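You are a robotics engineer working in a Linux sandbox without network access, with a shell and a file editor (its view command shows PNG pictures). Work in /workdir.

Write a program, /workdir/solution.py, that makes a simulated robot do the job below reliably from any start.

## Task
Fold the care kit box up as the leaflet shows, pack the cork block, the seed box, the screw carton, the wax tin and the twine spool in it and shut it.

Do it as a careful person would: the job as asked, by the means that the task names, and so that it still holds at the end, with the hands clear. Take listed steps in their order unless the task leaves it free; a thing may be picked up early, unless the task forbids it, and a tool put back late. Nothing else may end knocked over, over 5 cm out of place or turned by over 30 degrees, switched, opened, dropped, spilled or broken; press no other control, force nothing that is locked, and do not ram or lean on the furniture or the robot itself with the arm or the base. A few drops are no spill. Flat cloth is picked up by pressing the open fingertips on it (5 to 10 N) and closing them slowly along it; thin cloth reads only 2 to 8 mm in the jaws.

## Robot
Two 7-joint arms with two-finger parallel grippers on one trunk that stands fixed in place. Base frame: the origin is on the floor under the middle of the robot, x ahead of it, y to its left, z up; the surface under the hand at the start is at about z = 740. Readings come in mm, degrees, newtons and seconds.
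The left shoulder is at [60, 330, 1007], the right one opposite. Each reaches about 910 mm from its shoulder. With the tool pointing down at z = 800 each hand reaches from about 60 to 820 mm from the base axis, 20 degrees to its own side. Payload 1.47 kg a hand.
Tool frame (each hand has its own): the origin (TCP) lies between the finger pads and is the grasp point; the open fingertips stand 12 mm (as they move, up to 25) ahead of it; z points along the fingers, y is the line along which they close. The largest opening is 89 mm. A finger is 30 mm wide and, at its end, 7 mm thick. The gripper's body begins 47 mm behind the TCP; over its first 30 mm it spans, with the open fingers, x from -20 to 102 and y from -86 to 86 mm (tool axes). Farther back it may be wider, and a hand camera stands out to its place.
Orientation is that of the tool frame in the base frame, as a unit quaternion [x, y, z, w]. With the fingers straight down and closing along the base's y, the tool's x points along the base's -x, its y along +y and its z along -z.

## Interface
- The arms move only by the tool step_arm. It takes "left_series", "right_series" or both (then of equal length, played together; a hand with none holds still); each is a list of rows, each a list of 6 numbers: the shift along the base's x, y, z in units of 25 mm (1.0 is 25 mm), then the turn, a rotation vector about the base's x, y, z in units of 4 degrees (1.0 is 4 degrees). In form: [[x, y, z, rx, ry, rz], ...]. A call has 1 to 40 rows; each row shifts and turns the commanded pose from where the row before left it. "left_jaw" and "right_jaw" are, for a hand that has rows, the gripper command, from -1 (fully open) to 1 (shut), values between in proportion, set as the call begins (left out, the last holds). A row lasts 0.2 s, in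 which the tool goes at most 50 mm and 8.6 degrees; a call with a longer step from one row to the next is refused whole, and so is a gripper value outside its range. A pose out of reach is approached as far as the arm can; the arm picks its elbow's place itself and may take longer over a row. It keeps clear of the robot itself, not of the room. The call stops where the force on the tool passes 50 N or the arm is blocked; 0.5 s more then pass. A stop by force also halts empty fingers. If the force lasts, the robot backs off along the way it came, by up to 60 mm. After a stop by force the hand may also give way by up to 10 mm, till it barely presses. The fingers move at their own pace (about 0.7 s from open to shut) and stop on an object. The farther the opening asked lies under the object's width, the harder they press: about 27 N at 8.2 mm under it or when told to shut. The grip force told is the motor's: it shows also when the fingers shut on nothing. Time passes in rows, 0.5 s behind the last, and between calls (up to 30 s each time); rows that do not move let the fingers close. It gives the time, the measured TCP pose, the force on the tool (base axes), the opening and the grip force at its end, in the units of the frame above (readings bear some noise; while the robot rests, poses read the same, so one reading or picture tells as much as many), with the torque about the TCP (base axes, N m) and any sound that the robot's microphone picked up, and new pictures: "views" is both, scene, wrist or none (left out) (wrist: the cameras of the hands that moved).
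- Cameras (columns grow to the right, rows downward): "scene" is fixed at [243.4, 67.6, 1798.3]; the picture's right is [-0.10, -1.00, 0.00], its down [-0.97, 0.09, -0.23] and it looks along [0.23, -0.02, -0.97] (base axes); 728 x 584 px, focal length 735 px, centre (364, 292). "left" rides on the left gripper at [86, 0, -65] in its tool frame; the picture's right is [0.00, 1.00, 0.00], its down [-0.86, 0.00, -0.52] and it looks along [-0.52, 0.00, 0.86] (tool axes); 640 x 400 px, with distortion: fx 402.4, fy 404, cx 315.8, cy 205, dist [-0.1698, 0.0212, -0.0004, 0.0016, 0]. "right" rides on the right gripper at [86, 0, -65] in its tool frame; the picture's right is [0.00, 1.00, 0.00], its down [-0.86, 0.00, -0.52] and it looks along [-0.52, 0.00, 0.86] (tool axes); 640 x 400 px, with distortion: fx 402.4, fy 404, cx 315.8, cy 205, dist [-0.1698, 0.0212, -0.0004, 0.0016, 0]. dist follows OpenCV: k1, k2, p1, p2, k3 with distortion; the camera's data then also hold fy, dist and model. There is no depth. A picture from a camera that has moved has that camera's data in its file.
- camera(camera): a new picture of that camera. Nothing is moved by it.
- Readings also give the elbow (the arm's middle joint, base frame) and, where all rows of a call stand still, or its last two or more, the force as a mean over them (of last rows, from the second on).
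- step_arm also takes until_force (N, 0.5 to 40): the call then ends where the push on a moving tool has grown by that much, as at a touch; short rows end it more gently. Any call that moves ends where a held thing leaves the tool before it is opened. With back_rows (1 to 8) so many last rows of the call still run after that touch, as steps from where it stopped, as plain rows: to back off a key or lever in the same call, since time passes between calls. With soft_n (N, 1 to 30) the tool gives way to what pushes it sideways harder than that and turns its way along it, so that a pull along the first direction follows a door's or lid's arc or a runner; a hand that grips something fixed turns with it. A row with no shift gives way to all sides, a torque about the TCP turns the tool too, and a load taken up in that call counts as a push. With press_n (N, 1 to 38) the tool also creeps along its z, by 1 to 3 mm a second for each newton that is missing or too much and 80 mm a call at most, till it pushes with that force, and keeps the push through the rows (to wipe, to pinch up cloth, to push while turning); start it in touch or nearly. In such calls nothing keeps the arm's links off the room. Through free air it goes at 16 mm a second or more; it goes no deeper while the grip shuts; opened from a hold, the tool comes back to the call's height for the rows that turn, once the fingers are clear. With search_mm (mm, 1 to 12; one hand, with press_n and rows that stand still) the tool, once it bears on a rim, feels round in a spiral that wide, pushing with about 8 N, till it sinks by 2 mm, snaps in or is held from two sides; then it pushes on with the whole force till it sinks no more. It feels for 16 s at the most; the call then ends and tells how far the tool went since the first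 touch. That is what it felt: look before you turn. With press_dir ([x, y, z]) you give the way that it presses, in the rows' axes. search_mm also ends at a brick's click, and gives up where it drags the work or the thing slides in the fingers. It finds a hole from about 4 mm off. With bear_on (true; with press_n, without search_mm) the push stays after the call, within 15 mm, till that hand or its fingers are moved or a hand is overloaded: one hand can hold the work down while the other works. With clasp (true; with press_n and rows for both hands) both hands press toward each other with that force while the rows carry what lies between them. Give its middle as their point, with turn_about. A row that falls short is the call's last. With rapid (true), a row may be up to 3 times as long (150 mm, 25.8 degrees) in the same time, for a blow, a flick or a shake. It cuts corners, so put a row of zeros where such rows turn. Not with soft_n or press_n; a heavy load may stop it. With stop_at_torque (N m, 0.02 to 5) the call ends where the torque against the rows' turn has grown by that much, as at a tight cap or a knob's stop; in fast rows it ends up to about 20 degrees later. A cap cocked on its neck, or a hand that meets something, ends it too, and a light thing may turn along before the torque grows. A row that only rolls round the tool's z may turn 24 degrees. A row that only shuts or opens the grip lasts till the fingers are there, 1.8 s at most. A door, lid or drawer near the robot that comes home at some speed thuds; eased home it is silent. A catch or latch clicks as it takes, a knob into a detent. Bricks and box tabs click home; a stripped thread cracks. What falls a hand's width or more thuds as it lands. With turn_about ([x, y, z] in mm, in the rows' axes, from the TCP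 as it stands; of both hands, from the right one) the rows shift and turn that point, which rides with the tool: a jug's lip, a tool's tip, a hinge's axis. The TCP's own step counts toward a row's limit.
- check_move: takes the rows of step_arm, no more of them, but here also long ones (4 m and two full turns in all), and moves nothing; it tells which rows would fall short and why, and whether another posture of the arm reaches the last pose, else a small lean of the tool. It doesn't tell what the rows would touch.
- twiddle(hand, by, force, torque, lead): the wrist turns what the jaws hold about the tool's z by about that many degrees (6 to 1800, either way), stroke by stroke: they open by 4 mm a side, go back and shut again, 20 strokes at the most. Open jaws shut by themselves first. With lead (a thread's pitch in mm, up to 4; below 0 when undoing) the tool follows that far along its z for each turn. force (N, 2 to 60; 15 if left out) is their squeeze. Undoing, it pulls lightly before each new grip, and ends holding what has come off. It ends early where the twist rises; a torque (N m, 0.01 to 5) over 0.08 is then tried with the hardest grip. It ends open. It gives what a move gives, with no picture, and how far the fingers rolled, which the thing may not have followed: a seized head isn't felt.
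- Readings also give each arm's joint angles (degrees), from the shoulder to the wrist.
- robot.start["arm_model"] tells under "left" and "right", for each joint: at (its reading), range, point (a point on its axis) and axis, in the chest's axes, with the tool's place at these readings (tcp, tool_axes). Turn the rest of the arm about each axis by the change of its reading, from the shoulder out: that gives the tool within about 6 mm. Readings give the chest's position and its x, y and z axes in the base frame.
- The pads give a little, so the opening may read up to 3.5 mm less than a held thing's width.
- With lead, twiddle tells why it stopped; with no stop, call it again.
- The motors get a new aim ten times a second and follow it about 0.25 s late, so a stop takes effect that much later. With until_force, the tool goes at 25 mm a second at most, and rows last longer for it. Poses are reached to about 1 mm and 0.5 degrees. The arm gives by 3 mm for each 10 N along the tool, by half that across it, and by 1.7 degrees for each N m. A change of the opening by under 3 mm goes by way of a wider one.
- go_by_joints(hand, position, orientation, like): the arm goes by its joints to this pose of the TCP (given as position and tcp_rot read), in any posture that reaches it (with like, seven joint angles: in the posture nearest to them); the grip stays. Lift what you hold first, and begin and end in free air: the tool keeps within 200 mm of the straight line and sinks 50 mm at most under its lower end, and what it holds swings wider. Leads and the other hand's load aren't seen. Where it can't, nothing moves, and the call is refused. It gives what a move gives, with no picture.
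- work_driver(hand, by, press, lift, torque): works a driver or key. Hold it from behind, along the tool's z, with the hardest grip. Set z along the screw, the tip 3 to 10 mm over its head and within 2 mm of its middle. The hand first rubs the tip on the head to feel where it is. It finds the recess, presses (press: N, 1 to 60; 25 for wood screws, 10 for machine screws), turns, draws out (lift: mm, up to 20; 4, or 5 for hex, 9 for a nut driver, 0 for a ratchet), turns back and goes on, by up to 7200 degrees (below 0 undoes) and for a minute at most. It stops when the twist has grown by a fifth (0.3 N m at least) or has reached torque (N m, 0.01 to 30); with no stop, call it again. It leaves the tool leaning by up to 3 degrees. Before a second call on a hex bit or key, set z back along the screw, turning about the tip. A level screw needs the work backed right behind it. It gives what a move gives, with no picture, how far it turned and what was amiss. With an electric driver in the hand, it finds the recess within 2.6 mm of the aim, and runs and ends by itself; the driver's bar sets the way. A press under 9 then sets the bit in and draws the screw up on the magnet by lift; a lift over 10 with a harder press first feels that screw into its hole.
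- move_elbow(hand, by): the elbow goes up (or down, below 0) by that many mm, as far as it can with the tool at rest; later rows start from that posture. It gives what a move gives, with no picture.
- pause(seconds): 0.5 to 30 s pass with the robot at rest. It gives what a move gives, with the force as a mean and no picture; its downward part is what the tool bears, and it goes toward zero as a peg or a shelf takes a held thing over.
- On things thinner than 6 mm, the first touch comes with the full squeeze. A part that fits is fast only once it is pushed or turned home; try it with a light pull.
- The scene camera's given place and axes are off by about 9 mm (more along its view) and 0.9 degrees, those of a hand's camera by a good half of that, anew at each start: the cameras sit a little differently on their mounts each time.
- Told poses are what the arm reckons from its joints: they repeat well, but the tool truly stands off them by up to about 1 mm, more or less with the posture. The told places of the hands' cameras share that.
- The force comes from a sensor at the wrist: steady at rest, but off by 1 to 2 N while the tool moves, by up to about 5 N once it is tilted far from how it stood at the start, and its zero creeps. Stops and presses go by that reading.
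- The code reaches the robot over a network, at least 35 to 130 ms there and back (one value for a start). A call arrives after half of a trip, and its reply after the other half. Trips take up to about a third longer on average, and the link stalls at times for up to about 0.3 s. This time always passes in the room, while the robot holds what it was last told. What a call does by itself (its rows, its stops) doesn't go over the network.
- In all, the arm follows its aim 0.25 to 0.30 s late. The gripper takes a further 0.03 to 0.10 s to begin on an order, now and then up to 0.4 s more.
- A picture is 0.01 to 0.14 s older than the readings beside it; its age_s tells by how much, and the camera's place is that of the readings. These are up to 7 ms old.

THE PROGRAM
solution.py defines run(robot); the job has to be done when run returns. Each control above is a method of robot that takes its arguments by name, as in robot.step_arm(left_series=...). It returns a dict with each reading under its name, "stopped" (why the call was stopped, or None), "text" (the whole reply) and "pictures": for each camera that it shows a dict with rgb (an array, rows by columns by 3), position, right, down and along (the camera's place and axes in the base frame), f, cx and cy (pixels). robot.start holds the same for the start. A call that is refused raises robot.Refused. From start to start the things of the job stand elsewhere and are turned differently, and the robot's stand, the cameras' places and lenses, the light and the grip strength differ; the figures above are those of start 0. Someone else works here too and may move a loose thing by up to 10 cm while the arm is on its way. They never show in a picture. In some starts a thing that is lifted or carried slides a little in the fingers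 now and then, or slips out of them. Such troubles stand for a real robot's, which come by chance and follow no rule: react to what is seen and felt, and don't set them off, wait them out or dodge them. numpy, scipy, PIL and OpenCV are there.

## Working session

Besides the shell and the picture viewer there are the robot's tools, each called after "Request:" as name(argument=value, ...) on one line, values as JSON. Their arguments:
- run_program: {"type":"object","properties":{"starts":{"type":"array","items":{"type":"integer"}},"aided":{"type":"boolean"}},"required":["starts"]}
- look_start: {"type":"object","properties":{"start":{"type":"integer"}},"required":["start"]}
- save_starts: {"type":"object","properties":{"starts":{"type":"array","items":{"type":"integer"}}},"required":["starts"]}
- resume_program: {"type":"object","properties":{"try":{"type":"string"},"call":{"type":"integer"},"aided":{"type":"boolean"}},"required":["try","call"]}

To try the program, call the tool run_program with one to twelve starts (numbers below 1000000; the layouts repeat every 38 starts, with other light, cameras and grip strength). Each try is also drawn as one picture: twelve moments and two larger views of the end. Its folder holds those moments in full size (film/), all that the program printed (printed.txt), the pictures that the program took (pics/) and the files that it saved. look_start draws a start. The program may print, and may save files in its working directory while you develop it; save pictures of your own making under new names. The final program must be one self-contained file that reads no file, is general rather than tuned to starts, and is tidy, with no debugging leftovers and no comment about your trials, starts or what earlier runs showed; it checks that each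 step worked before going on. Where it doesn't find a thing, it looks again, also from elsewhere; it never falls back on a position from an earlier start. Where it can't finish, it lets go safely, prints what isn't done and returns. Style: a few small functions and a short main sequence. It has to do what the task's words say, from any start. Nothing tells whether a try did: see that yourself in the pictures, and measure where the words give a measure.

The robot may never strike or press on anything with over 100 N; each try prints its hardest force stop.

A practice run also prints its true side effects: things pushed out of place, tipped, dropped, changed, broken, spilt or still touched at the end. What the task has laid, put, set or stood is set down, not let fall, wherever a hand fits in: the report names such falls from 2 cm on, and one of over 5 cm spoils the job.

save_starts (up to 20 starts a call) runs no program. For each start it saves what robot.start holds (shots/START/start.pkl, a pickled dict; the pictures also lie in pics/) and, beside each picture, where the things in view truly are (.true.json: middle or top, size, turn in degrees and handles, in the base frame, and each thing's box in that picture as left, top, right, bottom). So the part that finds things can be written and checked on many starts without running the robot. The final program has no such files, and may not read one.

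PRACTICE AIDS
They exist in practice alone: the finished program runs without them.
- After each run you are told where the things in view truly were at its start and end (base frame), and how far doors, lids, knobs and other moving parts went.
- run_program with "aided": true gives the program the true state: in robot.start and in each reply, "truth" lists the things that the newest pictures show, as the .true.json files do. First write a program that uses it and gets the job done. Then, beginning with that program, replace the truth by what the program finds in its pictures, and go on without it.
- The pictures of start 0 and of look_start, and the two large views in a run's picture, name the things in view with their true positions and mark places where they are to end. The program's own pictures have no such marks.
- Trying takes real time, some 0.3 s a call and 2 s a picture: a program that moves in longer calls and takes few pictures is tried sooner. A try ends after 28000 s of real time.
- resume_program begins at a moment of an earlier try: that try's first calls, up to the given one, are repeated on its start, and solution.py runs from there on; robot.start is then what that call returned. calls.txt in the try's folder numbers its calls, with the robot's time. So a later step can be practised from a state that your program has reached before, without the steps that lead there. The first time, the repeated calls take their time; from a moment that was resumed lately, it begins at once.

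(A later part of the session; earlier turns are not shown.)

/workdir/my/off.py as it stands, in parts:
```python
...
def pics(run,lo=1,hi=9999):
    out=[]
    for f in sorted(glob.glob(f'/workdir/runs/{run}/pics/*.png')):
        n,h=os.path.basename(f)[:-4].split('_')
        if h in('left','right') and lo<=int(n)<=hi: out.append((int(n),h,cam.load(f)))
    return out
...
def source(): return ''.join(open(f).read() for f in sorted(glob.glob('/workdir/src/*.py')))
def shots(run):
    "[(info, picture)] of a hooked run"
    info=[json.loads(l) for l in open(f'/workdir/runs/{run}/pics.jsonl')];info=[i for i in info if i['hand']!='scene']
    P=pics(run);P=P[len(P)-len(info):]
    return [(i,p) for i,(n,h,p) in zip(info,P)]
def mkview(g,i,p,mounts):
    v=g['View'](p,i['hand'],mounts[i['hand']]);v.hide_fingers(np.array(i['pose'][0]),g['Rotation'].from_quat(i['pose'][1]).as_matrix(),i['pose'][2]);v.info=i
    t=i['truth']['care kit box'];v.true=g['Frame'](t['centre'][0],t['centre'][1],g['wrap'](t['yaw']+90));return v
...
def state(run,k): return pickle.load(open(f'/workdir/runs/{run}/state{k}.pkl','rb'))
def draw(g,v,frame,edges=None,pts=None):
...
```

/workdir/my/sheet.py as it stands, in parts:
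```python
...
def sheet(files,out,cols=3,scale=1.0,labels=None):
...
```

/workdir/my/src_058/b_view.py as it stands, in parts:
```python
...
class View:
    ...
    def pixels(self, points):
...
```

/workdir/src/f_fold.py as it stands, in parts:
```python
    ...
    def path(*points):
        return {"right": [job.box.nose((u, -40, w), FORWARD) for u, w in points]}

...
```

Request:
run_program(starts=[1,2,3,5,6,9,10,14], aided=true)

```text
start 1: the program ran to its end; ended at 1869 s after 956 calls; force stops 3, the hardest at 52 N; side effects: kit wax was dropped, not set down; wax tin was let fall 5 cm into its place; picture: runs/062_start1/film.png
truly, at the start (base frame, mm): care kit box middle [579.0, -211.0, 741.0], turned -83.0 degrees; cork block middle [547.0, 215.0, 763.0], turned 16.0 degrees; care kit box inside top [581.0, -210.0, 743.0], turned -83.0 degrees; seed box middle [480.0, 292.0, 762.0], turned 17.0 degrees; screw carton middle [574.0, 312.0, 765.0], turned 8.0 degrees; wax tin middle [521.0, 117.0, 763.0], turned 13.0 degrees; twine spool middle [614.0, 138.0, 767.0], turned 13.0 degrees; goods board middle [548.0, 213.0, 746.0], turned 13.0 degrees; care kit box left front ear middle [467.0, -100.0, 741.0], turned to -0.0 degrees (shut 90.0, open 0.0); care kit box inner wall middle [435.0, -228.0, 741.0], turned to 0.0 degrees (shut 90.0, open 0.0); care kit box wall top middle [459.0, -225.0, 741.0], turned to -0.0 degrees (shut 90.0, open 0.0); care kit box front wall middle [484.0, -222.0, 741.0], turned to -0.0 degrees (shut 90.0, open 0.0); care kit leaflet middle [821.0, 191.0, 873.0], turned -99.0 degrees; care kit box left side middle [564.0, -88.0, 741.0], turned to 0.0 degrees (shut 90.0, open 0.0); care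 kit box right front ear middle [496.0, -344.0, 741.0], turned to -0.0 degrees (shut 90.0, open 0.0); care kit box left back ear middle [659.0, -77.0, 741.0], turned to 0.0 degrees (shut 90.0, open 0.0)
truly, at the end (base frame, mm): care kit box middle [449.0, -150.0, 741.0], turned -99.0 degrees; cork block middle [419.0, -204.0, 754.0], turned -10.0 degrees; care kit box inside top [450.0, -150.0, 743.0], turned -99.0 degrees; seed box middle [426.0, -146.0, 753.0], turned -9.0 degrees; screw carton middle [444.0, -92.0, 756.0], turned -11.0 degrees; wax tin middle [493.0, -120.0, 754.0], turned 17.0 degrees; twine spool middle [549.0, 35.0, 759.0], turned 13.0 degrees; care kit box left lid wing middle [579.0, -69.0, 845.0], turned to 73.7 degrees (shut 90.0, open 0.0); care kit box left side middle [465.0, -49.0, 763.0], turned to 88.8 degrees (shut 90.0, open 0.0); care kit box left back ear middle [533.0, -85.0, 763.0], turned to 85.2 degrees (shut 90.0, open 0.0); care kit box right lid wing middle [546.0, -266.0, 845.0], turned to 86.8 degrees (shut 90.0, open 0.0); purple t-shirt middle [515.0, -526.0, 766.0], its own corners (two of the hem, then the upper outer ends) [[427.0, -479.0, 742.0], [543.0, -597.0, 742.0], [562.0, -575.0, 756.0], [493.0, -452.0, 741.0]], the middle of its top edge [622.0, -591.0, 748.0], 20% lying open; care kit box lid flap middle [589.0, -173.0, 913.0], turned to 67.1 degrees (shut 90.0, open 0.0); care kit box lid middle [576.0, -171.0, 837.0], turned to 22.3 degrees (shut 90.0, open 0.0); care kit box wall top middle [378.0, -138.0, 785.0], turned to 86.9 degrees (shut 90.0, open 0.0); care kit box inner wall middle [382.0, -139.0, 764.0], turned to 92.1 degrees (shut 90.0, open 0.0)
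truly, parts that move: care kit box left front ear turns from 90 (shut) to 0 (open) degrees: -0 at the start, -24.1 to 148.2 on the way, 89.5 at the end; care kit box inner wall turns from 90 (shut) to 0 (open) degrees: 0 at the start, 0 to 108.6 on the way, 92.1 at the end; care kit box wall top turns from 90 (shut) to 0 (open) degrees: -0 at the start, -0 to 130.2 on the way, 86.9 at the end; care kit box front wall turns from 90 (shut) to 0 (open) degrees: -0 at the start, -0 to 90.5 on the way, 89.3 at the end; care kit box left side turns from 90 (shut) to 0 (open) degrees: 0 at the start, -0.1 to 144.7 on the way, 88.8 at the end; care kit box right front ear turns from 90 (shut) to 0 (open) degrees: -0 at the start, -21.3 to 148.8 on the way, 89.5 at the end; care kit box left back ear turns from 90 (shut) to 0 (open) degrees: 0 at the start, -24 to 151.6 on the way, 85.2 at the end; care kit box right side turns from 90 (shut) to 0 (open) degrees: 0 at the start, 0 to 143.7 on the way, 88.9 at the end
The box is folded, packed and shut.

start 2: the program ran to its end; ended at 1067 s after 618 calls; force stops 0; side effects: none; picture: runs/062_start2/film.png
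truly, at the start (base frame, mm): care kit box middle [544.0, -78.0, 741.0], turned -115.0 degrees; cork block middle [539.0, 226.0, 763.0], turned 58.0 degrees; care kit box inside top [545.0, -78.0, 743.0], turned -115.0 degrees; seed box middle [438.0, 238.0, 762.0], turned 59.0 degrees; screw carton middle [494.0, 316.0, 765.0], turned 50.0 degrees; wax tin middle [586.0, 135.0, 763.0], turned 55.0 degrees; twine spool middle [641.0, 214.0, 767.0], turned 55.0 degrees; care kit box front wall middle [457.0, -36.0, 741.0], turned to -0.0 degrees (shut 90.0, open 0.0); care kit box wall top middle [435.0, -26.0, 741.0], turned to -0.0 degrees (shut 90.0, open 0.0); goods board middle [541.0, 225.0, 746.0], turned 55.0 degrees; care kit box inner wall middle [413.0, -15.0, 741.0], turned to 0.0 degrees (shut 90.0, open 0.0); care kit box right front ear middle [402.0, -147.0, 741.0], turned to -0.0 degrees (shut 90.0, open 0.0); care kit box right side middle [491.0, -189.0, 741.0], turned to 0.0 degrees (shut 90.0, open 0.0); care kit box left front ear middle [508.0, 75.0, 741.0], turned to -0.0 degrees (shut 90.0, open 0.0); care kit box left side middle [597.0, 34.0, 741.0], turned to 0.0 degrees (shut 90.0, open 0.0); care kit box back wall middle [630.0, -119.0, 741.0], turned to -0.0 degrees (shut 90.0, open 0.0)
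truly, at the end (base frame, mm): care kit box middle [471.0, -142.0, 741.0], turned -90.0 degrees; cork block middle [445.0, -197.0, 754.0], turned 0.0 degrees; care kit box inside top [473.0, -142.0, 743.0], turned -90.0 degrees; seed box middle [447.0, -141.0, 753.0], turned -1.0 degrees; screw carton middle [448.0, -83.0, 759.0], turned 0.0 degrees; wax tin middle [511.0, -156.0, 754.0], turned -3.0 degrees; twine spool middle [511.0, -87.0, 758.0], turned -33.0 degrees; care kit box right lid wing middle [474.0, -239.0, 765.0], turned to 87.5 degrees (shut 90.0, open 0.0); care kit box right side middle [471.0, -243.0, 763.0], turned to 89.4 degrees (shut 90.0, open 0.0); care kit box right back ear middle [542.0, -219.0, 763.0], turned to 89.5 degrees (shut 90.0, open 0.0); care kit box lid middle [476.0, -142.0, 781.0], turned to 92.8 degrees (shut 90.0, open 0.0); care kit box wall top middle [400.0, -141.0, 785.0], turned to 84.4 degrees (shut 90.0, open 0.0); care kit box inner wall middle [404.0, -141.0, 764.0], turned to 94.6 degrees (shut 90.0, open 0.0); care kit box lid flap middle [408.0, -141.0, 761.0], turned to 87.4 degrees (shut 90.0, open 0.0); care kit box back wall middle [545.0, -142.0, 763.0], turned to 89.9 degrees (shut 90.0, open 0.0); care kit box front wall middle [397.0, -141.0, 763.0], turned to 89.3 degrees (shut 90.0, open 0.0)
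truly, parts that move: care kit box front wall turns from 90 (shut) to 0 (open) degrees: -0 at the start, -0 to 90.5 on the way, 89.3 at the end; care kit box wall top turns from 90 (shut) to 0 (open) degrees: -0 at the start, -0 to 130.7 on the way, 84.4 at the end; care kit box inner wall turns from 90 (shut) to 0 (open) degrees: 0 at the start, 0 to 108.5 on the way, 94.6 at the end; care kit box right front ear turns from 90 (shut) to 0 (open) degrees: -0 at the start, -24 to 150.1 on the way, 89.5 at the end; care kit box right side turns from 90 (shut) to 0 (open) degrees: 0 at the start, 0 to 144.7 on the way, 89.4 at the end; care kit box left front ear turns from 90 (shut) to 0 (open) degrees: -0 at the start, -19.5 to 148.8 on the way, 89.5 at the end; care kit box left side turns from 90 (shut) to 0 (open) degrees: 0 at the start, -0.1 to 143 on the way, 88.8 at the end; care kit box back wall turns from 90 (shut) to 0 (open) degrees: -0 at the start, -0.2 to 90.6 on the way, 89.9 at the end
The box is folded, packed and shut.

start 3: the program ran to its end; ended at 1044 s after 623 calls; force stops 0; side effects: kit screws was dropped, not set down; screw carton was let fall 5 cm into its place; wax tin was let fall 4 cm into its place; picture: runs/062_start3/film.png
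truly, at the start (base frame, mm): care kit box middle [530.0, -230.0, 741.0], turned -90.0 degrees; cork block middle [557.0, 103.0, 763.0], turned 179.0 degrees; care kit box inside top [531.0, -230.0, 743.0], turned -90.0 degrees; seed box middle [599.0, 10.0, 762.0], turned -180.0 degrees; screw carton middle [504.0, 19.0, 765.0], turned 171.0 degrees; wax tin middle [611.0, 190.0, 763.0], turned 176.0 degrees; twine spool middle [516.0, 196.0, 767.0], turned 176.0 degrees; goods board middle [558.0, 105.0, 746.0], turned 176.0 degrees; care kit box wall top middle [409.0, -231.0, 741.0], turned to -0.0 degrees (shut 90.0, open 0.0); care kit box front wall middle [434.0, -231.0, 741.0], turned to -0.0 degrees (shut 90.0, open 0.0); care kit box inner wall middle [385.0, -232.0, 741.0], turned to -0.0 degrees (shut 90.0, open 0.0); care kit box left front ear middle [431.0, -108.0, 741.0], turned to -0.0 degrees (shut 90.0, open 0.0); care kit box left side middle [529.0, -107.0, 741.0], turned to 0.0 degrees (shut 90.0, open 0.0); care kit box right front ear middle [433.0, -354.0, 741.0], turned to -0.0 degrees (shut 90.0, open 0.0); care kit box right side middle [531.0, -354.0, 741.0], turned to 0.0 degrees (shut 90.0, open 0.0); care kit box back wall middle [626.0, -230.0, 741.0], turned to -0.0 degrees (shut 90.0, open 0.0)
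truly, at the end (base frame, mm): care kit box middle [472.0, -203.0, 741.0], turned -90.0 degrees; cork block middle [450.0, -265.0, 754.0], turned -177.0 degrees; care kit box inside top [474.0, -203.0, 743.0], turned -90.0 degrees; seed box middle [451.0, -206.0, 753.0], turned -178.0 degrees; screw carton middle [451.0, -138.0, 756.0], turned 179.0 degrees; wax tin middle [512.0, -160.0, 754.0], turned -129.0 degrees; twine spool middle [497.0, -123.0, 762.0], turned -179.0 degrees; care kit box right lid wing middle [475.0, -301.0, 767.0], turned to 88.0 degrees (shut 90.0, open 0.0); care kit box right side middle [473.0, -305.0, 763.0], turned to 89.2 degrees (shut 90.0, open 0.0); care kit box right back ear middle [543.0, -280.0, 763.0], turned to 89.5 degrees (shut 90.0, open 0.0); care kit box lid middle [477.0, -203.0, 783.0], turned to 91.6 degrees (shut 90.0, open 0.0); care kit box wall top middle [401.0, -204.0, 785.0], turned to 87.1 degrees (shut 90.0, open 0.0); care kit box lid flap middle [408.0, -204.0, 764.0], turned to 88.5 degrees (shut 90.0, open 0.0); care kit box inner wall middle [405.0, -204.0, 764.0], turned to 92.0 degrees (shut 90.0, open 0.0); care kit box back wall middle [546.0, -203.0, 763.0], turned to 89.7 degrees (shut 90.0, open 0.0); care kit box front wall middle [398.0, -204.0, 763.0], turned to 89.3 degrees (shut 90.0, open 0.0)
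truly, parts that move: care kit box wall top turns from 90 (shut) to 0 (open) degrees: -0 at the start, -0 to 131.2 on the way, 87.1 at the end; care kit box front wall turns from 90 (shut) to 0 (open) degrees: -0 at the start, -0 to 90.6 on the way, 89.3 at the end; care kit box inner wall turns from 90 (shut) to 0 (open) degrees: -0 at the start, -0 to 107.7 on the way, 92 at the end; care kit box left front ear turns from 90 (shut) to 0 (open) degrees: -0 at the start, -20 to 146.6 on the way, 89.5 at the end; care kit box left side turns from 90 (shut) to 0 (open) degrees: 0 at the start, -0.1 to 143.2 on the way, 88.9 at the end; care kit box right front ear turns from 90 (shut) to 0 (open) degrees: -0 at the start, -18.9 to 150 on the way, 89.5 at the end; care kit box right side turns from 90 (shut) to 0 (open) degrees: 0 at the start, 0 to 142.8 on the way, 89.2 at the end; care kit box back wall turns from 90 (shut) to 0 (open) degrees: -0 at the start, -0.2 to 90.6 on the way, 89.7 at the end
The box is folded, packed and shut.

start 5: the program ran to its end; ended at 1346 s after 751 calls; force stops 1, the hardest at 50 N; side effects: kit screws was dropped, not set down; screw carton was let fall 5 cm into its place; wax tin was let fall 4 cm into its place; twine spool was let fall 3 cm into its place; picture: runs/062_start5/film.png
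truly, at the start (base frame, mm): care kit box middle [447.0, -149.0, 741.0], turned -103.0 degrees; cork block middle [489.0, 184.0, 763.0], turned 35.0 degrees; care kit box inside top [449.0, -150.0, 743.0], turned -103.0 degrees; seed box middle [401.0, 234.0, 762.0], turned 36.0 degrees; screw carton middle [483.0, 284.0, 765.0], turned 27.0 degrees; wax tin middle [497.0, 82.0, 763.0], turned 32.0 degrees; twine spool middle [578.0, 133.0, 767.0], turned 32.0 degrees; care kit box lid middle [629.0, -192.0, 741.0], turned to -0.0 degrees (shut 90.0, open 0.0); care kit box right lid wing middle [606.0, -303.0, 741.0], turned to 0.0 degrees (shut 90.0, open 0.0); care kit box back wall middle [541.0, -171.0, 741.0], turned to -0.0 degrees (shut 90.0, open 0.0); care kit box right back ear middle [512.0, -291.0, 741.0], turned to 0.0 degrees (shut 90.0, open 0.0); care kit box lid flap middle [713.0, -212.0, 741.0], turned to 0.0 degrees (shut 90.0, open 0.0); care kit box left lid wing middle [657.0, -82.0, 741.0], turned to 0.0 degrees (shut 90.0, open 0.0); care kit box right side middle [419.0, -269.0, 741.0], turned to 0.0 degrees (shut 90.0, open 0.0); care kit box left back ear middle [568.0, -51.0, 741.0], turned to 0.0 degrees (shut 90.0, open 0.0); goods board middle [491.0, 182.0, 746.0], turned 32.0 degrees
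truly, at the end (base frame, mm): care kit box middle [474.0, -142.0, 741.0], turned -89.0 degrees; cork block middle [447.0, -200.0, 754.0], turned 1.0 degrees; care kit box inside top [476.0, -142.0, 743.0], turned -89.0 degrees; seed box middle [453.0, -141.0, 753.0], turned 2.0 degrees; screw carton middle [446.0, -76.0, 759.0], turned 2.0 degrees; wax tin middle [521.0, -12.0, 763.0], turned -41.0 degrees; twine spool middle [519.0, -72.0, 762.0], turned 1.0 degrees; care kit box right lid wing middle [477.0, -240.0, 767.0], turned to 87.4 degrees (shut 90.0, open 0.0); care kit box right side middle [475.0, -244.0, 763.0], turned to 89.1 degrees (shut 90.0, open 0.0); care kit box right back ear middle [546.0, -218.0, 763.0], turned to 89.5 degrees (shut 90.0, open 0.0); care kit box lid middle [479.0, -142.0, 783.0], turned to 91.0 degrees (shut 90.0, open 0.0); care kit box wall top middle [403.0, -143.0, 785.0], turned to 85.2 degrees (shut 90.0, open 0.0); care kit box lid flap middle [410.0, -142.0, 765.0], turned to 89.2 degrees (shut 90.0, open 0.0); care kit box inner wall middle [407.0, -142.0, 764.0], turned to 93.8 degrees (shut 90.0, open 0.0); care kit box back wall middle [548.0, -141.0, 763.0], turned to 90.0 degrees (shut 90.0, open 0.0); care kit box front wall middle [400.0, -143.0, 763.0], turned to 89.3 degrees (shut 90.0, open 0.0)
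truly, parts that move: care kit box lid turns from 90 (shut) to 0 (open) degrees: -0 at the start, -0.1 to 91 on the way, 91 at the end; care kit box right lid wing turns from 90 (shut) to 0 (open) degrees: 0 at the start, -0.1 to 150.4 on the way, 87.4 at the end; care kit box back wall turns from 90 (shut) to 0 (open) degrees: -0 at the start, -0.2 to 90.6 on the way, 90 at the end; care kit box right back ear turns from 90 (shut) to 0 (open) degrees: 0 at the start, -21.4 to 151.1 on the way, 89.5 at the end; care kit box lid flap turns from 90 (shut) to 0 (open) degrees: 0 at the start, 0 to 120.2 on the way, 89.2 at the end; care kit box left lid wing turns from 90 (shut) to 0 (open) degrees: 0 at the start, 0 to 150.4 on the way, 87 at the end; care kit box right side turns from 90 (shut) to 0 (open) degrees: 0 at the start, 0 to 143.7 on the way, 89.1 at the end; care kit box left back ear turns from 90 (shut) to 0 (open) degrees: 0 at the start, -22.7 to 151.7 on the way, 89.5 at the end
The box is folded, packed and shut.

start 6: the program ran to its end; ended at 1126 s after 661 calls; force stops 0; side effects: kit screws was dropped, not set down; screw carton was let fall 5 cm into its place; wax tin was let fall 4 cm into its place; twine spool was let fall 4 cm into its place; picture: runs/062_start6/film.png
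truly, at the start (base frame, mm): care kit box middle [490.0, -221.0, 741.0], turned -83.0 degrees; cork block middle [534.0, 109.0, 763.0], turned -172.0 degrees; care kit box inside top [492.0, -220.0, 743.0], turned -83.0 degrees; seed box middle [590.0, 24.0, 762.0], turned -171.0 degrees; screw carton middle [494.0, 17.0, 765.0], turned -180.0 degrees; wax tin middle [573.0, 203.0, 763.0], turned -175.0 degrees; twine spool middle [477.0, 194.0, 767.0], turned -175.0 degrees; goods board middle [533.0, 111.0, 746.0], turned -175.0 degrees; care kit box front wall middle [395.0, -232.0, 741.0], turned to -0.0 degrees (shut 90.0, open 0.0); care kit box left front ear middle [378.0, -110.0, 741.0], turned to -0.0 degrees (shut 90.0, open 0.0); care kit box wall top middle [370.0, -235.0, 741.0], turned to -0.0 degrees (shut 90.0, open 0.0); care kit box left side middle [476.0, -98.0, 741.0], turned to 0.0 degrees (shut 90.0, open 0.0); care kit box inner wall middle [346.0, -237.0, 741.0], turned to -0.0 degrees (shut 90.0, open 0.0); care kit box back wall middle [585.0, -210.0, 741.0], turned to -0.0 degrees (shut 90.0, open 0.0); care kit box left back ear middle [570.0, -88.0, 741.0], turned to 0.0 degrees (shut 90.0, open 0.0); care kit box right front ear middle [407.0, -354.0, 741.0], turned to -0.0 degrees (shut 90.0, open 0.0)
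truly, at the end (base frame, mm): care kit box middle [471.0, -190.0, 741.0], turned -90.0 degrees; cork block middle [441.0, -245.0, 754.0], turned 180.0 degrees; care kit box inside top [473.0, -190.0, 743.0], turned -90.0 degrees; seed box middle [443.0, -177.0, 753.0], turned 179.0 degrees; screw carton middle [447.0, -119.0, 756.0], turned -178.0 degrees; wax tin middle [522.0, -46.0, 758.0], turned -159.0 degrees; twine spool middle [462.0, -25.0, 771.0], turned 80.0 degrees; care kit box right lid wing middle [473.0, -287.0, 766.0], turned to 88.6 degrees (shut 90.0, open 0.0); care kit box right side middle [470.0, -291.0, 763.0], turned to 89.3 degrees (shut 90.0, open 0.0); care kit box right back ear middle [541.0, -268.0, 763.0], turned to 89.7 degrees (shut 90.0, open 0.0); care kit box lid middle [476.0, -190.0, 782.0], turned to 91.6 degrees (shut 90.0, open 0.0); care kit box wall top middle [400.0, -189.0, 785.0], turned to 84.5 degrees (shut 90.0, open 0.0); care kit box lid flap middle [407.0, -189.0, 763.0], turned to 88.7 degrees (shut 90.0, open 0.0); care kit box inner wall middle [404.0, -189.0, 764.0], turned to 94.5 degrees (shut 90.0, open 0.0); care kit box back wall middle [545.0, -190.0, 763.0], turned to 90.3 degrees (shut 90.0, open 0.0); care kit box front wall middle [397.0, -189.0, 763.0], turned to 89.3 degrees (shut 90.0, open 0.0)
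truly, parts that move: care kit box front wall turns from 90 (shut) to 0 (open) degrees: -0 at the start, -0 to 90.5 on the way, 89.3 at the end; care kit box left front ear turns from 90 (shut) to 0 (open) degrees: -0 at the start, -22.3 to 150 on the way, 89.5 at the end; care kit box wall top turns from 90 (shut) to 0 (open) degrees: -0 at the start, -0 to 128.4 on the way, 84.5 at the end; care kit box left side turns from 90 (shut) to 0 (open) degrees: 0 at the start, -0.1 to 144 on the way, 88.8 at the end; care kit box inner wall turns from 90 (shut) to 0 (open) degrees: -0 at the start, -0 to 108.2 on the way, 94.5 at the end; care kit box back wall turns from 90 (shut) to 0 (open) degrees: -0 at the start, -0.2 to 90.6 on the way, 90.3 at the end; care kit box left back ear turns from 90 (shut) to 0 (open) degrees: 0 at the start, -22.2 to 150.3 on the way, 89.7 at the end; care kit box right front ear turns from 90 (shut) to 0 (open) degrees: -0 at the start, -20.2 to 150 on the way, 89.5 at the end
The box is folded, packed and shut.

start 9: the program ran to its end; ended at 1446 s after 804 calls; force stops 0; side effects: seed box was let fall 3 cm into its place; picture: runs/062_start9/film.png
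truly, at the start (base frame, mm): care kit box middle [617.0, -219.0, 741.0], turned -110.0 degrees; cork block middle [610.0, 144.0, 763.0], turned -98.0 degrees; care kit box inside top [618.0, -219.0, 743.0], turned -110.0 degrees; seed box middle [707.0, 174.0, 762.0], turned -97.0 degrees; screw carton middle [687.0, 80.0, 765.0], turned -106.0 degrees; wax tin middle [530.0, 207.0, 763.0], turned -101.0 degrees; twine spool middle [513.0, 113.0, 767.0], turned -101.0 degrees; goods board middle [608.0, 144.0, 746.0], turned -101.0 degrees; care kit box inner wall middle [480.0, -169.0, 741.0], turned to 0.0 degrees (shut 90.0, open 0.0); care kit box wall top middle [503.0, -178.0, 741.0], turned to -0.0 degrees (shut 90.0, open 0.0); care kit box front wall middle [527.0, -186.0, 741.0], turned to -0.0 degrees (shut 90.0, open 0.0); care kit box right front ear middle [483.0, -301.0, 741.0], turned to -0.0 degrees (shut 90.0, open 0.0); care kit box left front ear middle [567.0, -70.0, 741.0], turned to -0.0 degrees (shut 90.0, open 0.0); care kit box right side middle [575.0, -335.0, 741.0], turned to 0.0 degrees (shut 90.0, open 0.0); care kit box left side middle [659.0, -103.0, 741.0], turned to 0.0 degrees (shut 90.0, open 0.0); care kit box back wall middle [707.0, -252.0, 741.0], turned to -0.0 degrees (shut 90.0, open 0.0)
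truly, at the end (base frame, mm): 
truly, parts that move: care kit box inner wall turns from 90 (shut) to 0 (open) degrees: 0 at the start, 0 to 107.4 on the way, 93.5 at the end; care kit box wall top turns from 90 (shut) to 0 (open) degrees: -0 at the start, -0 to 129 on the way, 85.5 at the end; care kit box front wall turns from 90 (shut) to 0 (open) degrees: -0 at the start, -0.1 to 90.6 on the way, 89.3 at the end; care kit box right front ear turns from 90 (shut) to 0 (open) degrees: -0 at the start, -22.9 to 147.8 on the way, 89.5 at the end; care kit box left front ear turns from 90 (shut) to 0 (open) degrees: -0 at the start, -23.3 to 147.9 on the way, 89.5 at the end; care kit box right side turns from 90 (shut) to 0 (open) degrees: 0 at the start, 0 to 144.3 on the way, 88.8 at the end; care kit box left side turns from 90 (shut) to 0 (open) degrees: 0 at the start, -0.2 to 144.4 on the way, 88.8 at the end; care kit box back wall turns from 90 (shut) to 0 (open) degrees: -0 at the start, -0.2 to 39.9 on the way, 38.9 at the end
The box is folded, packed and shut.

start 10: the program ran to its end; ended at 1239 s after 690 calls; force stops 0; side effects: twine spool was let fall 4 cm into its place; picture: runs/062_start10/film.png
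truly, at the start (base frame, mm): care kit box middle [533.0, -159.0, 741.0], turned -76.0 degrees; cork block middle [538.0, 192.0, 763.0], turned 22.0 degrees; care kit box inside top [534.0, -158.0, 743.0], turned -76.0 degrees; seed box middle [463.0, 261.0, 762.0], turned 23.0 degrees; screw carton middle [555.0, 291.0, 765.0], turned 14.0 degrees; wax tin middle [522.0, 91.0, 763.0], turned 19.0 degrees; twine spool middle [613.0, 122.0, 767.0], turned 19.0 degrees; care kit box right side middle [563.0, -278.0, 741.0], turned to 0.0 degrees (shut 90.0, open 0.0); care kit box front wall middle [440.0, -183.0, 741.0], turned to -0.0 degrees (shut 90.0, open 0.0); care kit box right front ear middle [468.0, -302.0, 741.0], turned to -0.0 degrees (shut 90.0, open 0.0); care kit box back wall middle [625.0, -135.0, 741.0], turned to -0.0 degrees (shut 90.0, open 0.0); care kit box wall top middle [416.0, -189.0, 741.0], turned to -0.0 degrees (shut 90.0, open 0.0); care kit box right back ear middle [655.0, -254.0, 741.0], turned to 0.0 degrees (shut 90.0, open 0.0); care kit box inner wall middle [392.0, -195.0, 741.0], turned to -0.0 degrees (shut 90.0, open 0.0); care kit box left side middle [502.0, -40.0, 741.0], turned to 0.0 degrees (shut 90.0, open 0.0); care kit box left front ear middle [407.0, -64.0, 741.0], turned to -0.0 degrees (shut 90.0, open 0.0)
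truly, at the end (base frame, mm): care kit box middle [475.0, -140.0, 741.0], turned -90.0 degrees; cork block middle [451.0, -198.0, 754.0], turned 0.0 degrees; care kit box inside top [477.0, -140.0, 743.0], turned -90.0 degrees; seed box middle [455.0, -140.0, 753.0], turned 1.0 degrees; screw carton middle [451.0, -83.0, 756.0], turned 0.0 degrees; wax tin middle [514.0, -153.0, 754.0], turned -36.0 degrees; twine spool middle [520.0, -60.0, 762.0], turned 4.0 degrees; care kit box right lid wing middle [478.0, -238.0, 766.0], turned to 87.4 degrees (shut 90.0, open 0.0); care kit box right side middle [475.0, -242.0, 763.0], turned to 89.2 degrees (shut 90.0, open 0.0); care kit box right back ear middle [546.0, -218.0, 763.0], turned to 89.6 degrees (shut 90.0, open 0.0); care kit box lid middle [480.0, -140.0, 783.0], turned to 91.4 degrees (shut 90.0, open 0.0); care kit box wall top middle [404.0, -140.0, 785.0], turned to 85.3 degrees (shut 90.0, open 0.0); care kit box lid flap middle [411.0, -140.0, 764.0], turned to 88.8 degrees (shut 90.0, open 0.0); care kit box inner wall middle [408.0, -140.0, 764.0], turned to 93.7 degrees (shut 90.0, open 0.0); care kit box back wall middle [549.0, -140.0, 763.0], turned to 90.0 degrees (shut 90.0, open 0.0); care kit box front wall middle [401.0, -140.0, 763.0], turned to 89.3 degrees (shut 90.0, open 0.0)
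truly, parts that move: care kit box right side turns from 90 (shut) to 0 (open) degrees: 0 at the start, 0 to 143.9 on the way, 89.2 at the end; care kit box front wall turns from 90 (shut) to 0 (open) degrees: -0 at the start, -0 to 90.5 on the way, 89.3 at the end; care kit box right front ear turns from 90 (shut) to 0 (open) degrees: -0 at the start, -21.8 to 147.7 on the way, 89.5 at the end; care kit box back wall turns from 90 (shut) to 0 (open) degrees: -0 at the start, -0.2 to 90.6 on the way, 90 at the end; care kit box wall top turns from 90 (shut) to 0 (open) degrees: -0 at the start, -0 to 131.8 on the way, 85.3 at the end; care kit box right back ear turns from 90 (shut) to 0 (open) degrees: 0 at the start, -21.8 to 149.9 on the way, 89.6 at the end; care kit box inner wall turns from 90 (shut) to 0 (open) degrees: -0 at the start, -0 to 108.1 on the way, 93.7 at the end; care kit box left side turns from 90 (shut) to 0 (open) degrees: 0 at the start, -0.1 to 143.5 on the way, 88.8 at the end
The box is folded, packed and shut.

start 14: the program ran to its end; ended at 1023 s after 579 calls; force stops 0; side effects: none; picture: runs/062_start14/film.png
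truly, at the start (base frame, mm): care kit box middle [590.0, -160.0, 741.0], turned -100.0 degrees; cork block middle [501.0, 154.0, 763.0], turned 101.0 degrees; care kit box inside top [591.0, -160.0, 743.0], turned -100.0 degrees; seed box middle [419.0, 94.0, 762.0], turned 102.0 degrees; screw carton middle [407.0, 189.0, 765.0], turned 93.0 degrees; wax tin middle [597.0, 119.0, 763.0], turned 98.0 degrees; twine spool middle [584.0, 214.0, 767.0], turned 98.0 degrees; care kit box front wall middle [495.0, -143.0, 741.0], turned to -0.0 degrees (shut 90.0, open 0.0); care kit box wall top middle [471.0, -139.0, 741.0], turned to -0.0 degrees (shut 90.0, open 0.0); care kit box left front ear middle [515.0, -22.0, 741.0], turned to -0.0 degrees (shut 90.0, open 0.0); care kit box inner wall middle [447.0, -135.0, 741.0], turned to 0.0 degrees (shut 90.0, open 0.0); goods board middle [503.0, 154.0, 746.0], turned 98.0 degrees; care kit box left side middle [611.0, -39.0, 741.0], turned to 0.0 degrees (shut 90.0, open 0.0); care kit box right front ear middle [472.0, -264.0, 741.0], turned to -0.0 degrees (shut 90.0, open 0.0); care kit box back wall middle [684.0, -177.0, 741.0], turned to -0.0 degrees (shut 90.0, open 0.0); care kit box left back ear middle [705.0, -56.0, 741.0], turned to 0.0 degrees (shut 90.0, open 0.0)
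truly, at the end (base frame, mm): care kit box middle [470.0, -149.0, 741.0], turned -89.0 degrees; cork block middle [449.0, -204.0, 754.0], turned 2.0 degrees; care kit box inside top [472.0, -149.0, 743.0], turned -89.0 degrees; seed box middle [448.0, -148.0, 753.0], turned 1.0 degrees; screw carton middle [448.0, -77.0, 759.0], turned 1.0 degrees; wax tin middle [509.0, -161.0, 754.0], turned 44.0 degrees; twine spool middle [509.0, -93.0, 758.0], turned -63.0 degrees; care kit box right lid wing middle [475.0, -247.0, 766.0], turned to 87.4 degrees (shut 90.0, open 0.0); care kit box right side middle [472.0, -251.0, 763.0], turned to 89.2 degrees (shut 90.0, open 0.0); care kit box right back ear middle [543.0, -225.0, 763.0], turned to 89.5 degrees (shut 90.0, open 0.0); care kit box lid middle [475.0, -149.0, 783.0], turned to 91.6 degrees (shut 90.0, open 0.0); care kit box wall top middle [399.0, -151.0, 785.0], turned to 85.1 degrees (shut 90.0, open 0.0); care kit box lid flap middle [406.0, -151.0, 763.0], turned to 88.7 degrees (shut 90.0, open 0.0); care kit box inner wall middle [403.0, -151.0, 764.0], turned to 93.9 degrees (shut 90.0, open 0.0); care kit box back wall middle [544.0, -147.0, 763.0], turned to 90.0 degrees (shut 90.0, open 0.0); care kit box front wall middle [396.0, -151.0, 763.0], turned to 89.3 degrees (shut 90.0, open 0.0)
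truly, parts that move: care kit box front wall turns from 90 (shut) to 0 (open) degrees: -0 at the start, -0 to 90.5 on the way, 89.3 at the end; care kit box wall top turns from 90 (shut) to 0 (open) degrees: -0 at the start, -0 to 128.7 on the way, 85.1 at the end; care kit box left front ear turns from 90 (shut) to 0 (open) degrees: -0 at the start, -20.7 to 146 on the way, 89.5 at the end; care kit box inner wall turns from 90 (shut) to 0 (open) degrees: 0 at the start, 0 to 107.6 on the way, 93.9 at the end; care kit box left side turns from 90 (shut) to 0 (open) degrees: 0 at the start, -0.1 to 143.5 on the way, 88.8 at the end; care kit box right front ear turns from 90 (shut) to 0 (open) degrees: -0 at the start, -19.9 to 148 on the way, 89.5 at the end; care kit box back wall turns from 90 (shut) to 0 (open) degrees: -0 at the start, -0.2 to 90.6 on the way, 90 at the end; care kit box left back ear turns from 90 (shut) to 0 (open) degrees: 0 at the start, -20.7 to 153.5 on the way, 85.1 at the end
The box is folded, packed and shut.
```

```bash
cd /workdir; for r in 1 2 3 5 6 9 10 14; do echo "## $r"; grep -E "TROUBLE|DROPPED|GAVE|==== step (1[2-7])|angle" runs/062_start$r/log.txt | awk '/==== step 12/{p=1} p||/TROUBLE/' | sed -E "s/TROUBLE Trouble\(//; s/\) [a-z_<]*$//; s/==== step ([0-9]+) packing the/=\1/; s/ after call ([0-9]+).*/ @\1/; s/ +/ /g" | grep -v "on purpose" | cut -c1-110 | tr '\n' ';' | sed 's/;=/\n=/g'; echo; done
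```

```text
## 1
=12 cork block @240;DROPPED cork block in [-22.5 69.2 57.8] -> [-24.5 70. 14. ] 0;'the fingers have no room round the cork block'
=13 seed box @323;DROPPED seed box wall [-21.8 98.2 58.6] -> [-22.2 89.7 21. ] 90;'the fingers have no room round the seed box';"the fingers don't get round the seed box";'the fingers have no room round the seed box'
=14 screw carton @432;DROPPED screw carton edge [-10.2 278.6 57.5] -> [-19. 278.9 22. ] 20
=15 wax tin @469;DROPPED wax tin inside [37.2 87.6 57.4] -> [41.2 39.5 14. ] 180;'the wax tin is not to be seen';'the wax tin is not to be seen';'the wax tin is not to be seen';'the wax tin is not to be seen';'the wax tin is not to be seen';GAVE UP
=16 twine spool @573;'the twine spool has left the hand';"the twine spool doesn't show from close by";"the twine spool doesn't show from close by";"the twine spool doesn't show from close by";"the twine spool doesn't show from close by";"the twine spool doesn't show from close by";GAVE UP
==== step 17 shutting the lid @887;'stopped in row 11 (right hand): the force on the tool passed its limit at 51 N (the readings are from after t;'the box has been moved';'stopped in row 11 (right hand): the force on the tool passed its limit at 50 N (the readings are from after t;'the box has been moved';'stopped in row 10 (right hand): the force on the tool passed its limit at 52 N (the readings are from after t;'the box has been moved';GAVE UP;
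## 2
=12 cork block @258;DROPPED cork block edge [ 32. 269.2 57.5] -> [ 22.2 262.9 19. ] 15
=13 seed box @307;DROPPED seed box inside [-22.9 87.7 57.8] -> [-23.4 49.7 13. ] 180
=14 screw carton @347;DROPPED screw carton outside [-24.1 116.8 57.9] -> [-24.5 135.6 16. ] 90;'the fingers have no room round the screw carton';'the screw carton is not in the hand'
=15 wax tin @414;DROPPED wax tin in [37.9 69.7 58.4] -> [36.8 69.3 14. ] 0;'the fingers have no room round the wax tin'
=16 twine spool @478;DROPPED twine spool wall [ 40.8 107.9 58. ] -> [ 40.9 119.1 19. ] 90;"the twine spool doesn't show from close by";"the twine spool doesn't show from close by";'the fingers have no room round the twine spool'
==== step 17 shutting the lid @599;617 t1066 lid_angle<shut_lid L [-76.2 219. 172.2] F[ 0.1 -0.5 -0.5] g88.8 R [ 0.8 -124.1 145.4] F[ 0.3 0. -0.7;618 look<lid_angle<shut_lid PIC right box 471.0 -142.0 0.0 rlw=88 rs=89 rbe=90 rfe=90 l=93 wt=84 iw=95 lf=87 b; angle 97;
## 3
=12 cork block @234;'the fingers have no room round the cork block';DROPPED cork block inside [-22. 87.7 57.7] -> [-21.4 50.3 14. ] 180
=13 seed box @303;DROPPED seed box outside [-21.6 116.2 58.6] -> [-27. 132.1 18. ] 90;'the fingers have no room round the seed box'
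=14 screw carton @356;DROPPED screw carton in [-23.3 70.2 58.6] -> [-22.9 69.9 16. ] 0
=15 wax tin @387;DROPPED wax tin wall [37.8 98.3 58.1] -> [39.5 87.1 26. ] 87;'the wax tin is not to be seen';'the wax tin is not to be seen';'the wax tin is not to be seen';'the wax tin is not to be seen';'the wax tin is not to be seen';GAVE UP
=16 twine spool @491;DROPPED twine spool edge [ 21.6 168.5 57.9] -> [ 23. 161.8 23. ] 31;"the twine spool doesn't go down in the box";"the twine spool doesn't go down in the box";'the box is not to be seen';'the box is not to be seen';'the box is not to be seen';GAVE UP
==== step 17 shutting the lid @590;'the box has been moved';622 t1044 lid_angle<shut_lid L [-74.7 220.3 172.1] F[ 0.8 0.1 -0.1] g88.9 R [ -0.4 -125.1 146. ] F[ 0.7 -0. 0.;623 look<lid_angle<shut_lid PIC right box 472.0 -203.0 0.0 rlw=88 rs=89 rbe=90 rfe=90 l=92 wt=87 lf=88 iw=92 b; angle 92;
## 5
=12 cork block @240;DROPPED cork block outside [-22. 117.1 58. ] -> [-20.9 125. 17. ] 90;'the fingers have no room round the cork block'
=13 seed box @306;DROPPED seed box in [-22.3 71.1 58.4] -> [-20.3 71.3 13. ] 0;'the fingers have no room round the seed box'
=14 screw carton @375;DROPPED screw carton wall [-23.8 98.3 58.3] -> [-22.7 86.3 19. ] 90;'the fingers have no room round the screw carton'
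=15 wax tin @432;DROPPED wax tin edge [ 20.3 160.6 58.6] -> [ 50.7 130.5 23. ] 87;'the wax tin is not to be seen';'the wax tin is not to be seen';'the wax tin is not to be seen';'the wax tin is not to be seen';'the wax tin is not to be seen';GAVE UP
=16 twine spool @537;DROPPED twine spool inside [39.6 88.4 58.4] -> [41.6 71.7 22. ] 90;'the twine spool is not to be seen';'the fingers have no room round the twine spool';'the twine spool is not to be seen';'the twine spool is not to be seen';'the twine spool is not to be seen';GAVE UP
==== step 17 shutting the lid @732;750 t1346 lid_angle<shut_lid L [-75.1 219.6 170.9] F[-0.6 -0.5 1.4] g88.9 R [ 0.5 -125.5 145.4] F[-0.3 0.6 0.2;751 look<lid_angle<shut_lid PIC right box 474.0 -142.0 1.0 rlw=87 rs=89 rbe=90 rfe=90 l=91 wt=85 lf=89 iw=94 b; angle 93;
## 6
=12 cork block @234;DROPPED cork block inside [-21.8 88.1 58.7] -> [-23.8 50. 14. ] 180
=13 seed box @291;DROPPED seed box outside [-22. 116.7 57.6] -> [-13.4 128.3 18. ] 90;'the fingers have no room round the seed box'
=14 screw carton @344;DROPPED screw carton in [-25. 70.1 57.6] -> [-24.7 70.9 16. ] 0
=15 wax tin @375;DROPPED wax tin wall [ 37.9 108. 57.4] -> [ 49.2 144.7 19. ] 157;'the wax tin is not to be seen';'the wax tin is not to be seen';'the wax tin is not to be seen';'the wax tin is not to be seen';'the wax tin is not to be seen';GAVE UP
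=16 twine spool @478;DROPPED twine spool edge [ 20.1 159.7 58.4] -> [ -8.3 163.7 31. ] 91;"the twine spool doesn't show from close by";"the twine spool doesn't show from close by";"the twine spool doesn't show from close by";"the twine spool doesn't show from close by";"the twine spool doesn't show from close by";GAVE UP
==== step 17 shutting the lid @641;660 t1126 lid_angle<shut_lid L [-75.2 220.6 170. ] F[-0. 0.4 0. ] g88.8 R [ 0.2 -125.3 145.5] F[0.3 1.3 0.2] g;661 look<lid_angle<shut_lid PIC right box 471.0 -190.0 0.0 rlw=89 rs=89 rbe=90 rfe=90 l=92 wt=84 lf=89 iw=94 b; angle 93;
## 9
=12 cork block @246;DROPPED cork block edge [ 51.8 202.6 58. ] -> [ 48.5 196.9 20. ] 17
=13 seed box @294;DROPPED seed box inside [-21.9 88.4 57.8] -> [-20.7 78.4 21. ] 90;'the box is not to be seen';'the box is not to be seen';'the box is not to be seen';'the box is not to be seen';'the box is not to be seen';GAVE UP
=14 screw carton @438;DROPPED screw carton outside [-23.3 117.2 57.7] -> [-24.4 157.3 13. ] 180;"the screw carton doesn't go down in the box";"the screw carton doesn't go down in the box";"the screw carton doesn't go down in the box";"the screw carton doesn't go down in the box";"the screw carton doesn't go down in the box";GAVE UP
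=15 wax tin @566;DROPPED wax tin in [38.3 70.4 58.2] -> [ 37.4 354.9 23. ] 0;'the box is not to be seen';'the fingers have no room round the wax tin'
=16 twine spool @652;DROPPED twine spool wall [ 39.7 108. 57.8] -> [ 17.1 261.6 27. ] 0;"the twine spool doesn't show from close by";'the fingers have no room round the twine spool'
==== step 17 shutting the lid @747;'the box has been moved';782 t1384 lid_angle<shut_lid L [-75.1 219.5 172.2] F[ 0.2 -0.4 0.8] g88.8 R [ -0.2 -125.2 145.9] F[ 0.4 0.2 -0;783 look<lid_angle<shut_lid PIC right box 494.0 -148.0 0.0 ls=89 lfe=90 lbe=84 iw=94 fw=89 wt=86 llw=88 bw=39; angle 73;"the lid doesn't stay shut";803 t1446 lid_angle<shut_lid L [-74.9 219. 172.5] F[ 0. -0.4 0.8] g88.8 R [ -0.2 -124.3 145.7] F[ 0.4 -1.1 -0.;804 look<lid_angle<shut_lid PIC right box 494.0 -148.0 0.0 ls=89 lfe=90 lbe=84 iw=94 fw=89 wt=86 llw=88 bw=39; angle 91;
## 10
=12 cork block @240;DROPPED cork block edge [ -8.9 251.1 57.5] -> [-17.5 250.5 20. ] 16
=13 seed box @290;DROPPED seed box inside [-22.4 88.9 58.2] -> [-23.4 41. 13. ] 180
=14 screw carton @329;DROPPED screw carton outside [-23.8 117.3 57.7] -> [-28.9 128.4 16. ] 90;'the fingers have no room round the screw carton'
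=15 wax tin @382;DROPPED wax tin in [37.4 69.5 57.8] -> [36.8 69. 14. ] 0;'the fingers have no room round the wax tin'
=16 twine spool @445;DROPPED twine spool wall [39.7 97.3 58.1] -> [39. 82.1 22. ] 90;'the fingers have no room round the twine spool';"the twine spool doesn't show from close by";"the twine spool doesn't show from close by";'the fingers have no room round the twine spool';"the twine spool doesn't show from close by";GAVE UP
==== step 17 shutting the lid @670;689 t1239 lid_angle<shut_lid L [-75.5 219.7 172.3] F[-0.1 0. 0. ] g88.8 R [ 0.7 -126. 145.2] F[0.1 0.6 0.1] g0;690 look<lid_angle<shut_lid PIC right box 475.0 -140.0 0.0 rlw=87 rs=89 rbe=90 rfe=90 l=91 wt=85 lf=89 iw=94 b; angle 92;
## 14
=12 cork block @240;DROPPED cork block edge [ 5. 189.2 58. ] -> [ 4.1 183.5 20. ] 17;'the fingers have no room round the cork block'
=13 seed box @303;'the seed box has left the hand'
=14 screw carton @339;DROPPED screw carton outside [-24.3 116.7 57.8] -> [-22.3 129.2 16. ] 90;'the fingers have no room round the screw carton'
=15 wax tin @393;DROPPED wax tin in [37.8 70.3 57.6] -> [38. 70.9 14. ] 0;'the fingers have no room round the wax tin'
=16 twine spool @454;DROPPED twine spool wall [ 39.9 107.5 58.2] -> [ 41.4 118.8 19. ] 90;'the fingers have no room round the twine spool';'the fingers have no room round the twine spool';'the fingers have no room round the twine spool'
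==== step 17 shutting the lid @560;578 t1023 lid_angle<shut_lid L [-74.2 220.1 172.8] F[-0.8 0.1 0.2] g88.8 R [ 1. -126. 147.2] F[0.1 0.2 0.5] g0;579 look<lid_angle<shut_lid PIC right box 470.0 -149.0 1.0 rlw=87 rs=89 rbe=90 rfe=90 l=92 wt=85 lf=89 iw=94 b; angle 92;
```

```bash
cd /workdir && cat my/off.py my/sheet.py /tmp/t22.py
```

```text
import sys,glob,json,os,time
sys.path.insert(0,'/workdir/my')
import cam
def loadsrc(*parts):
    g={}
    for p in parts: exec(compile(open(p if '/' in p else f'/workdir/src/{p}.py').read(),p,'exec'),g)
    return g
def pics(run,lo=1,hi=9999):
    out=[]
    for f in sorted(glob.glob(f'/workdir/runs/{run}/pics/*.png')):
        n,h=os.path.basename(f)[:-4].split('_')
        if h in('left','right') and lo<=int(n)<=hi: out.append((int(n),h,cam.load(f)))
    return out
def true_things(n):
    T={}
    for c in ('scene','left','right'):
        for t in json.load(open(f'/workdir/shots/{n}/pics/000_{c}.true.json'))['things']: T[t['name']]=t
    return T
import pickle,numpy as np
np.set_printoptions(precision=1,suppress=True,linewidth=200)
def source(): return ''.join(open(f).read() for f in sorted(glob.glob('/workdir/src/*.py')))
def shots(run):
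    "[(info, picture)] of a hooked run"
    info=[json.loads(l) for l in open(f'/workdir/runs/{run}/pics.jsonl')];info=[i for i in info if i['hand']!='scene']
    P=pics(run);P=P[len(P)-len(info):]
    return [(i,p) for i,(n,h,p) in zip(info,P)]
def mkview(g,i,p,mounts):
    v=g['View'](p,i['hand'],mounts[i['hand']]);v.hide_fingers(np.array(i['pose'][0]),g['Rotation'].from_quat(i['pose'][1]).as_matrix(),i['pose'][2]);v.info=i
    t=i['truth']['care kit box'];v.true=g['Frame'](t['centre'][0],t['centre'][1],g['wrap'](t['yaw']+90));return v
def err(g,f,T): return np.r_[T.local(f.origin)[:2],g['wrap'](f.yaw-T.yaw)]
def state(run,k): return pickle.load(open(f'/workdir/runs/{run}/state{k}.pkl','rb'))
def draw(g,v,frame,edges=None,pts=None):
    import cv2
    im=np.ascontiguousarray(np.nan_to_num(v.rgb,nan=60)[...,::-1].astype(np.uint8))
    if edges is not None:
        o,s=g['trace'](v,edges,frame,3.5)
        for p,a,b in zip(v.pixels(frame.point(edges[:,:3])),o,s):
            if abs(p).max()<3000: cv2.circle(im,(int(p[0]),int(p[1])),2,(0,200,0) if abs(a)<1.8 else (0,0,255) if b else (255,0,0),-1)
    if pts is not None:
        for p in v.pixels(frame.point(pts)).reshape(-1,2): cv2.circle(im,(int(p[0]),int(p[1])),1,(255,255,0),-1)
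    return im
import sys,cv2,numpy as np
def sheet(files,out,cols=3,scale=1.0,labels=None):
    ims=[cv2.imread(f) if isinstance(f,str) else f for f in files]
    ims=[cv2.resize(i,None,fx=scale,fy=scale,interpolation=cv2.INTER_AREA if scale<1 else cv2.INTER_CUBIC) for i in ims]
    h=max(i.shape[0] for i in ims);w=max(i.shape[1] for i in ims)
    rows=(len(ims)+cols-1)//cols
    S=np.zeros((rows*h,cols*w,3),np.uint8)
    for k,i in enumerate(ims):
        S[k//cols*h:k//cols*h+i.shape[0],k%cols*w:k%cols*w+i.shape[1]]=i
        l=labels[k] if labels else (files[k][-28:] if isinstance(files[k],str) else str(k))
        cv2.putText(S,l,(k%cols*w+4,k//cols*h+14),0,0.45,(0,255,255),1)
    cv2.imwrite(out,S)
if __name__=='__main__':
    sheet(sys.argv[4:],sys.argv[1],int(sys.argv[2]),float(sys.argv[3]))
import sys; sys.path.insert(0,'/workdir/my')
from off import *
from multiprocessing import Pool
g={}; exec(source(),g)
class O: pass
def one(a):
    run,name=a; st=state(run,12); out=[]
    L=[(i,p) for i,p in shots(run) if i['hand']=='left' and ('look_for' in i['where'] or 'aim' in i['where']) and (i['truth'][name].get('tilt') or 0)>30]
    seen=set()
    for i,p in L:
        key=tuple(np.round(np.array(i['pose'][0])/20))+tuple(np.round(np.array(i['pose'][1])*4))+tuple(i['truth'][name]['centre'])
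        if key in seen: continue
        seen.add(key)
        v=mkview(g,i,p,st['mounts']); J=O(); J.box=v.true; J.ground=O(); J.ground.__dict__.update(st['ground'])
        J.goods={d[0]:g['Good'](*d) for d in g['GOODS']}
        for n,G in J.goods.items():
            G.handled=True
            if n==name: break
            G.frame=g['Frame'](*i['truth'][n]['centre'][:2])
        g['spot'](J,v,G); t=i['truth'][name]
        out.append('%s %s%s'%('C' if 'look_for' not in i['where'] else 'o', ('q%.2f s%d e%s y%d'%(G.quality,G.shapes.index(G.shape),G.frame.origin[:2]-t['centre'][:2],g['wrap'](G.frame.yaw-t['yaw'],180))) if G.frame else '-','' if name in i['fresh'] else '(out)'))
    return '%s %s tilt %s: '%(run,name,t['tilt'])+' | '.join(out)
with Pool(4) as P:
    for o in P.map(one,[a.split(':') for a in sys.argv[1:]]): print(o)
```

```bash
cd /workdir && cat > /tmp/t30.py <<'EOF'
import sys; sys.path.insert(0,'/workdir/my')
from off import *; from sheet import sheet
import cv2
g={}; exec(source(),g)
ims=[];names=[]
for a in sys.argv[1:]:
    run,name=a.split(':'); run='062_start'+run; st=state(run,12)
    L=[(i,p) for i,p in shots(run) if i['hand']=='left' and ('look_for' in i['where'] or 'aim' in i['where']) and (i['truth'][name].get('tilt') or 0)>30 and name in i['fresh']]
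    seen=set(); C=[]
    for i,p in L:
        key=tuple(np.round(np.array(i['pose'][0])/30))+tuple(np.round(np.array(i['pose'][1])*3))
        if key in seen: continue
        seen.add(key)
        v=mkview(g,i,p,st['mounts']); t=i['truth'][name]; c=np.array(t['centre'],float)
        px=v.pixels(c); d=np.linalg.norm(c-v.position); r=int(402*50/d)
        if not(0<px[0]<640 and 0<px[1]<400): continue
        im=cv2.copyMakeBorder(draw(g,v,v.true),200,200,200,200,0)
        x,y=(px+200).astype(int); C.append((d,cv2.resize(im[y-r:y+r,x-r:x+r],(160,160),interpolation=cv2.INTER_CUBIC),'%s t%d d%d'%(run[9:],t['tilt'],d)))
    C=(C+[(0,np.zeros((160,160,3),np.uint8),'')]*4)[:4]
    ims+=[c[1] for c in C]; names+=[c[2] for c in C]
sheet(ims,'/tmp/s.png',8,1,names)
EOF
python3 /tmp/t30.py "1:wax tin" "3:wax tin" "5:wax tin" "6:wax tin" "2:twine spool" "5:twine spool" "6:twine spool" "10:twine spool" "14:twine spool" "3:twine spool"; python3 - <<'EOF'
import json
l=[json.loads(x) for x in open('/workdir/runs/062_start10/pics.jsonl')][-3]
for n in ('wax tin','twine spool'): print(l['truth'][n])
EOF
```

```text
{'name': 'wax tin', 'centre': [514.0, -153.0, 754.0], 'size': [46.0, 46.0, 22.0], 'yaw': -36.0, 'tilt': 0, 'foot_top_z': [743.0, 765.0]}
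{'name': 'twine spool', 'centre': [518.0, -59.0, 762.0], 'size': [38.0, 38.0, 30.0], 'yaw': 8.0, 'tilt': 90, 'foot_top_z': [736.0, 788.0]}
```

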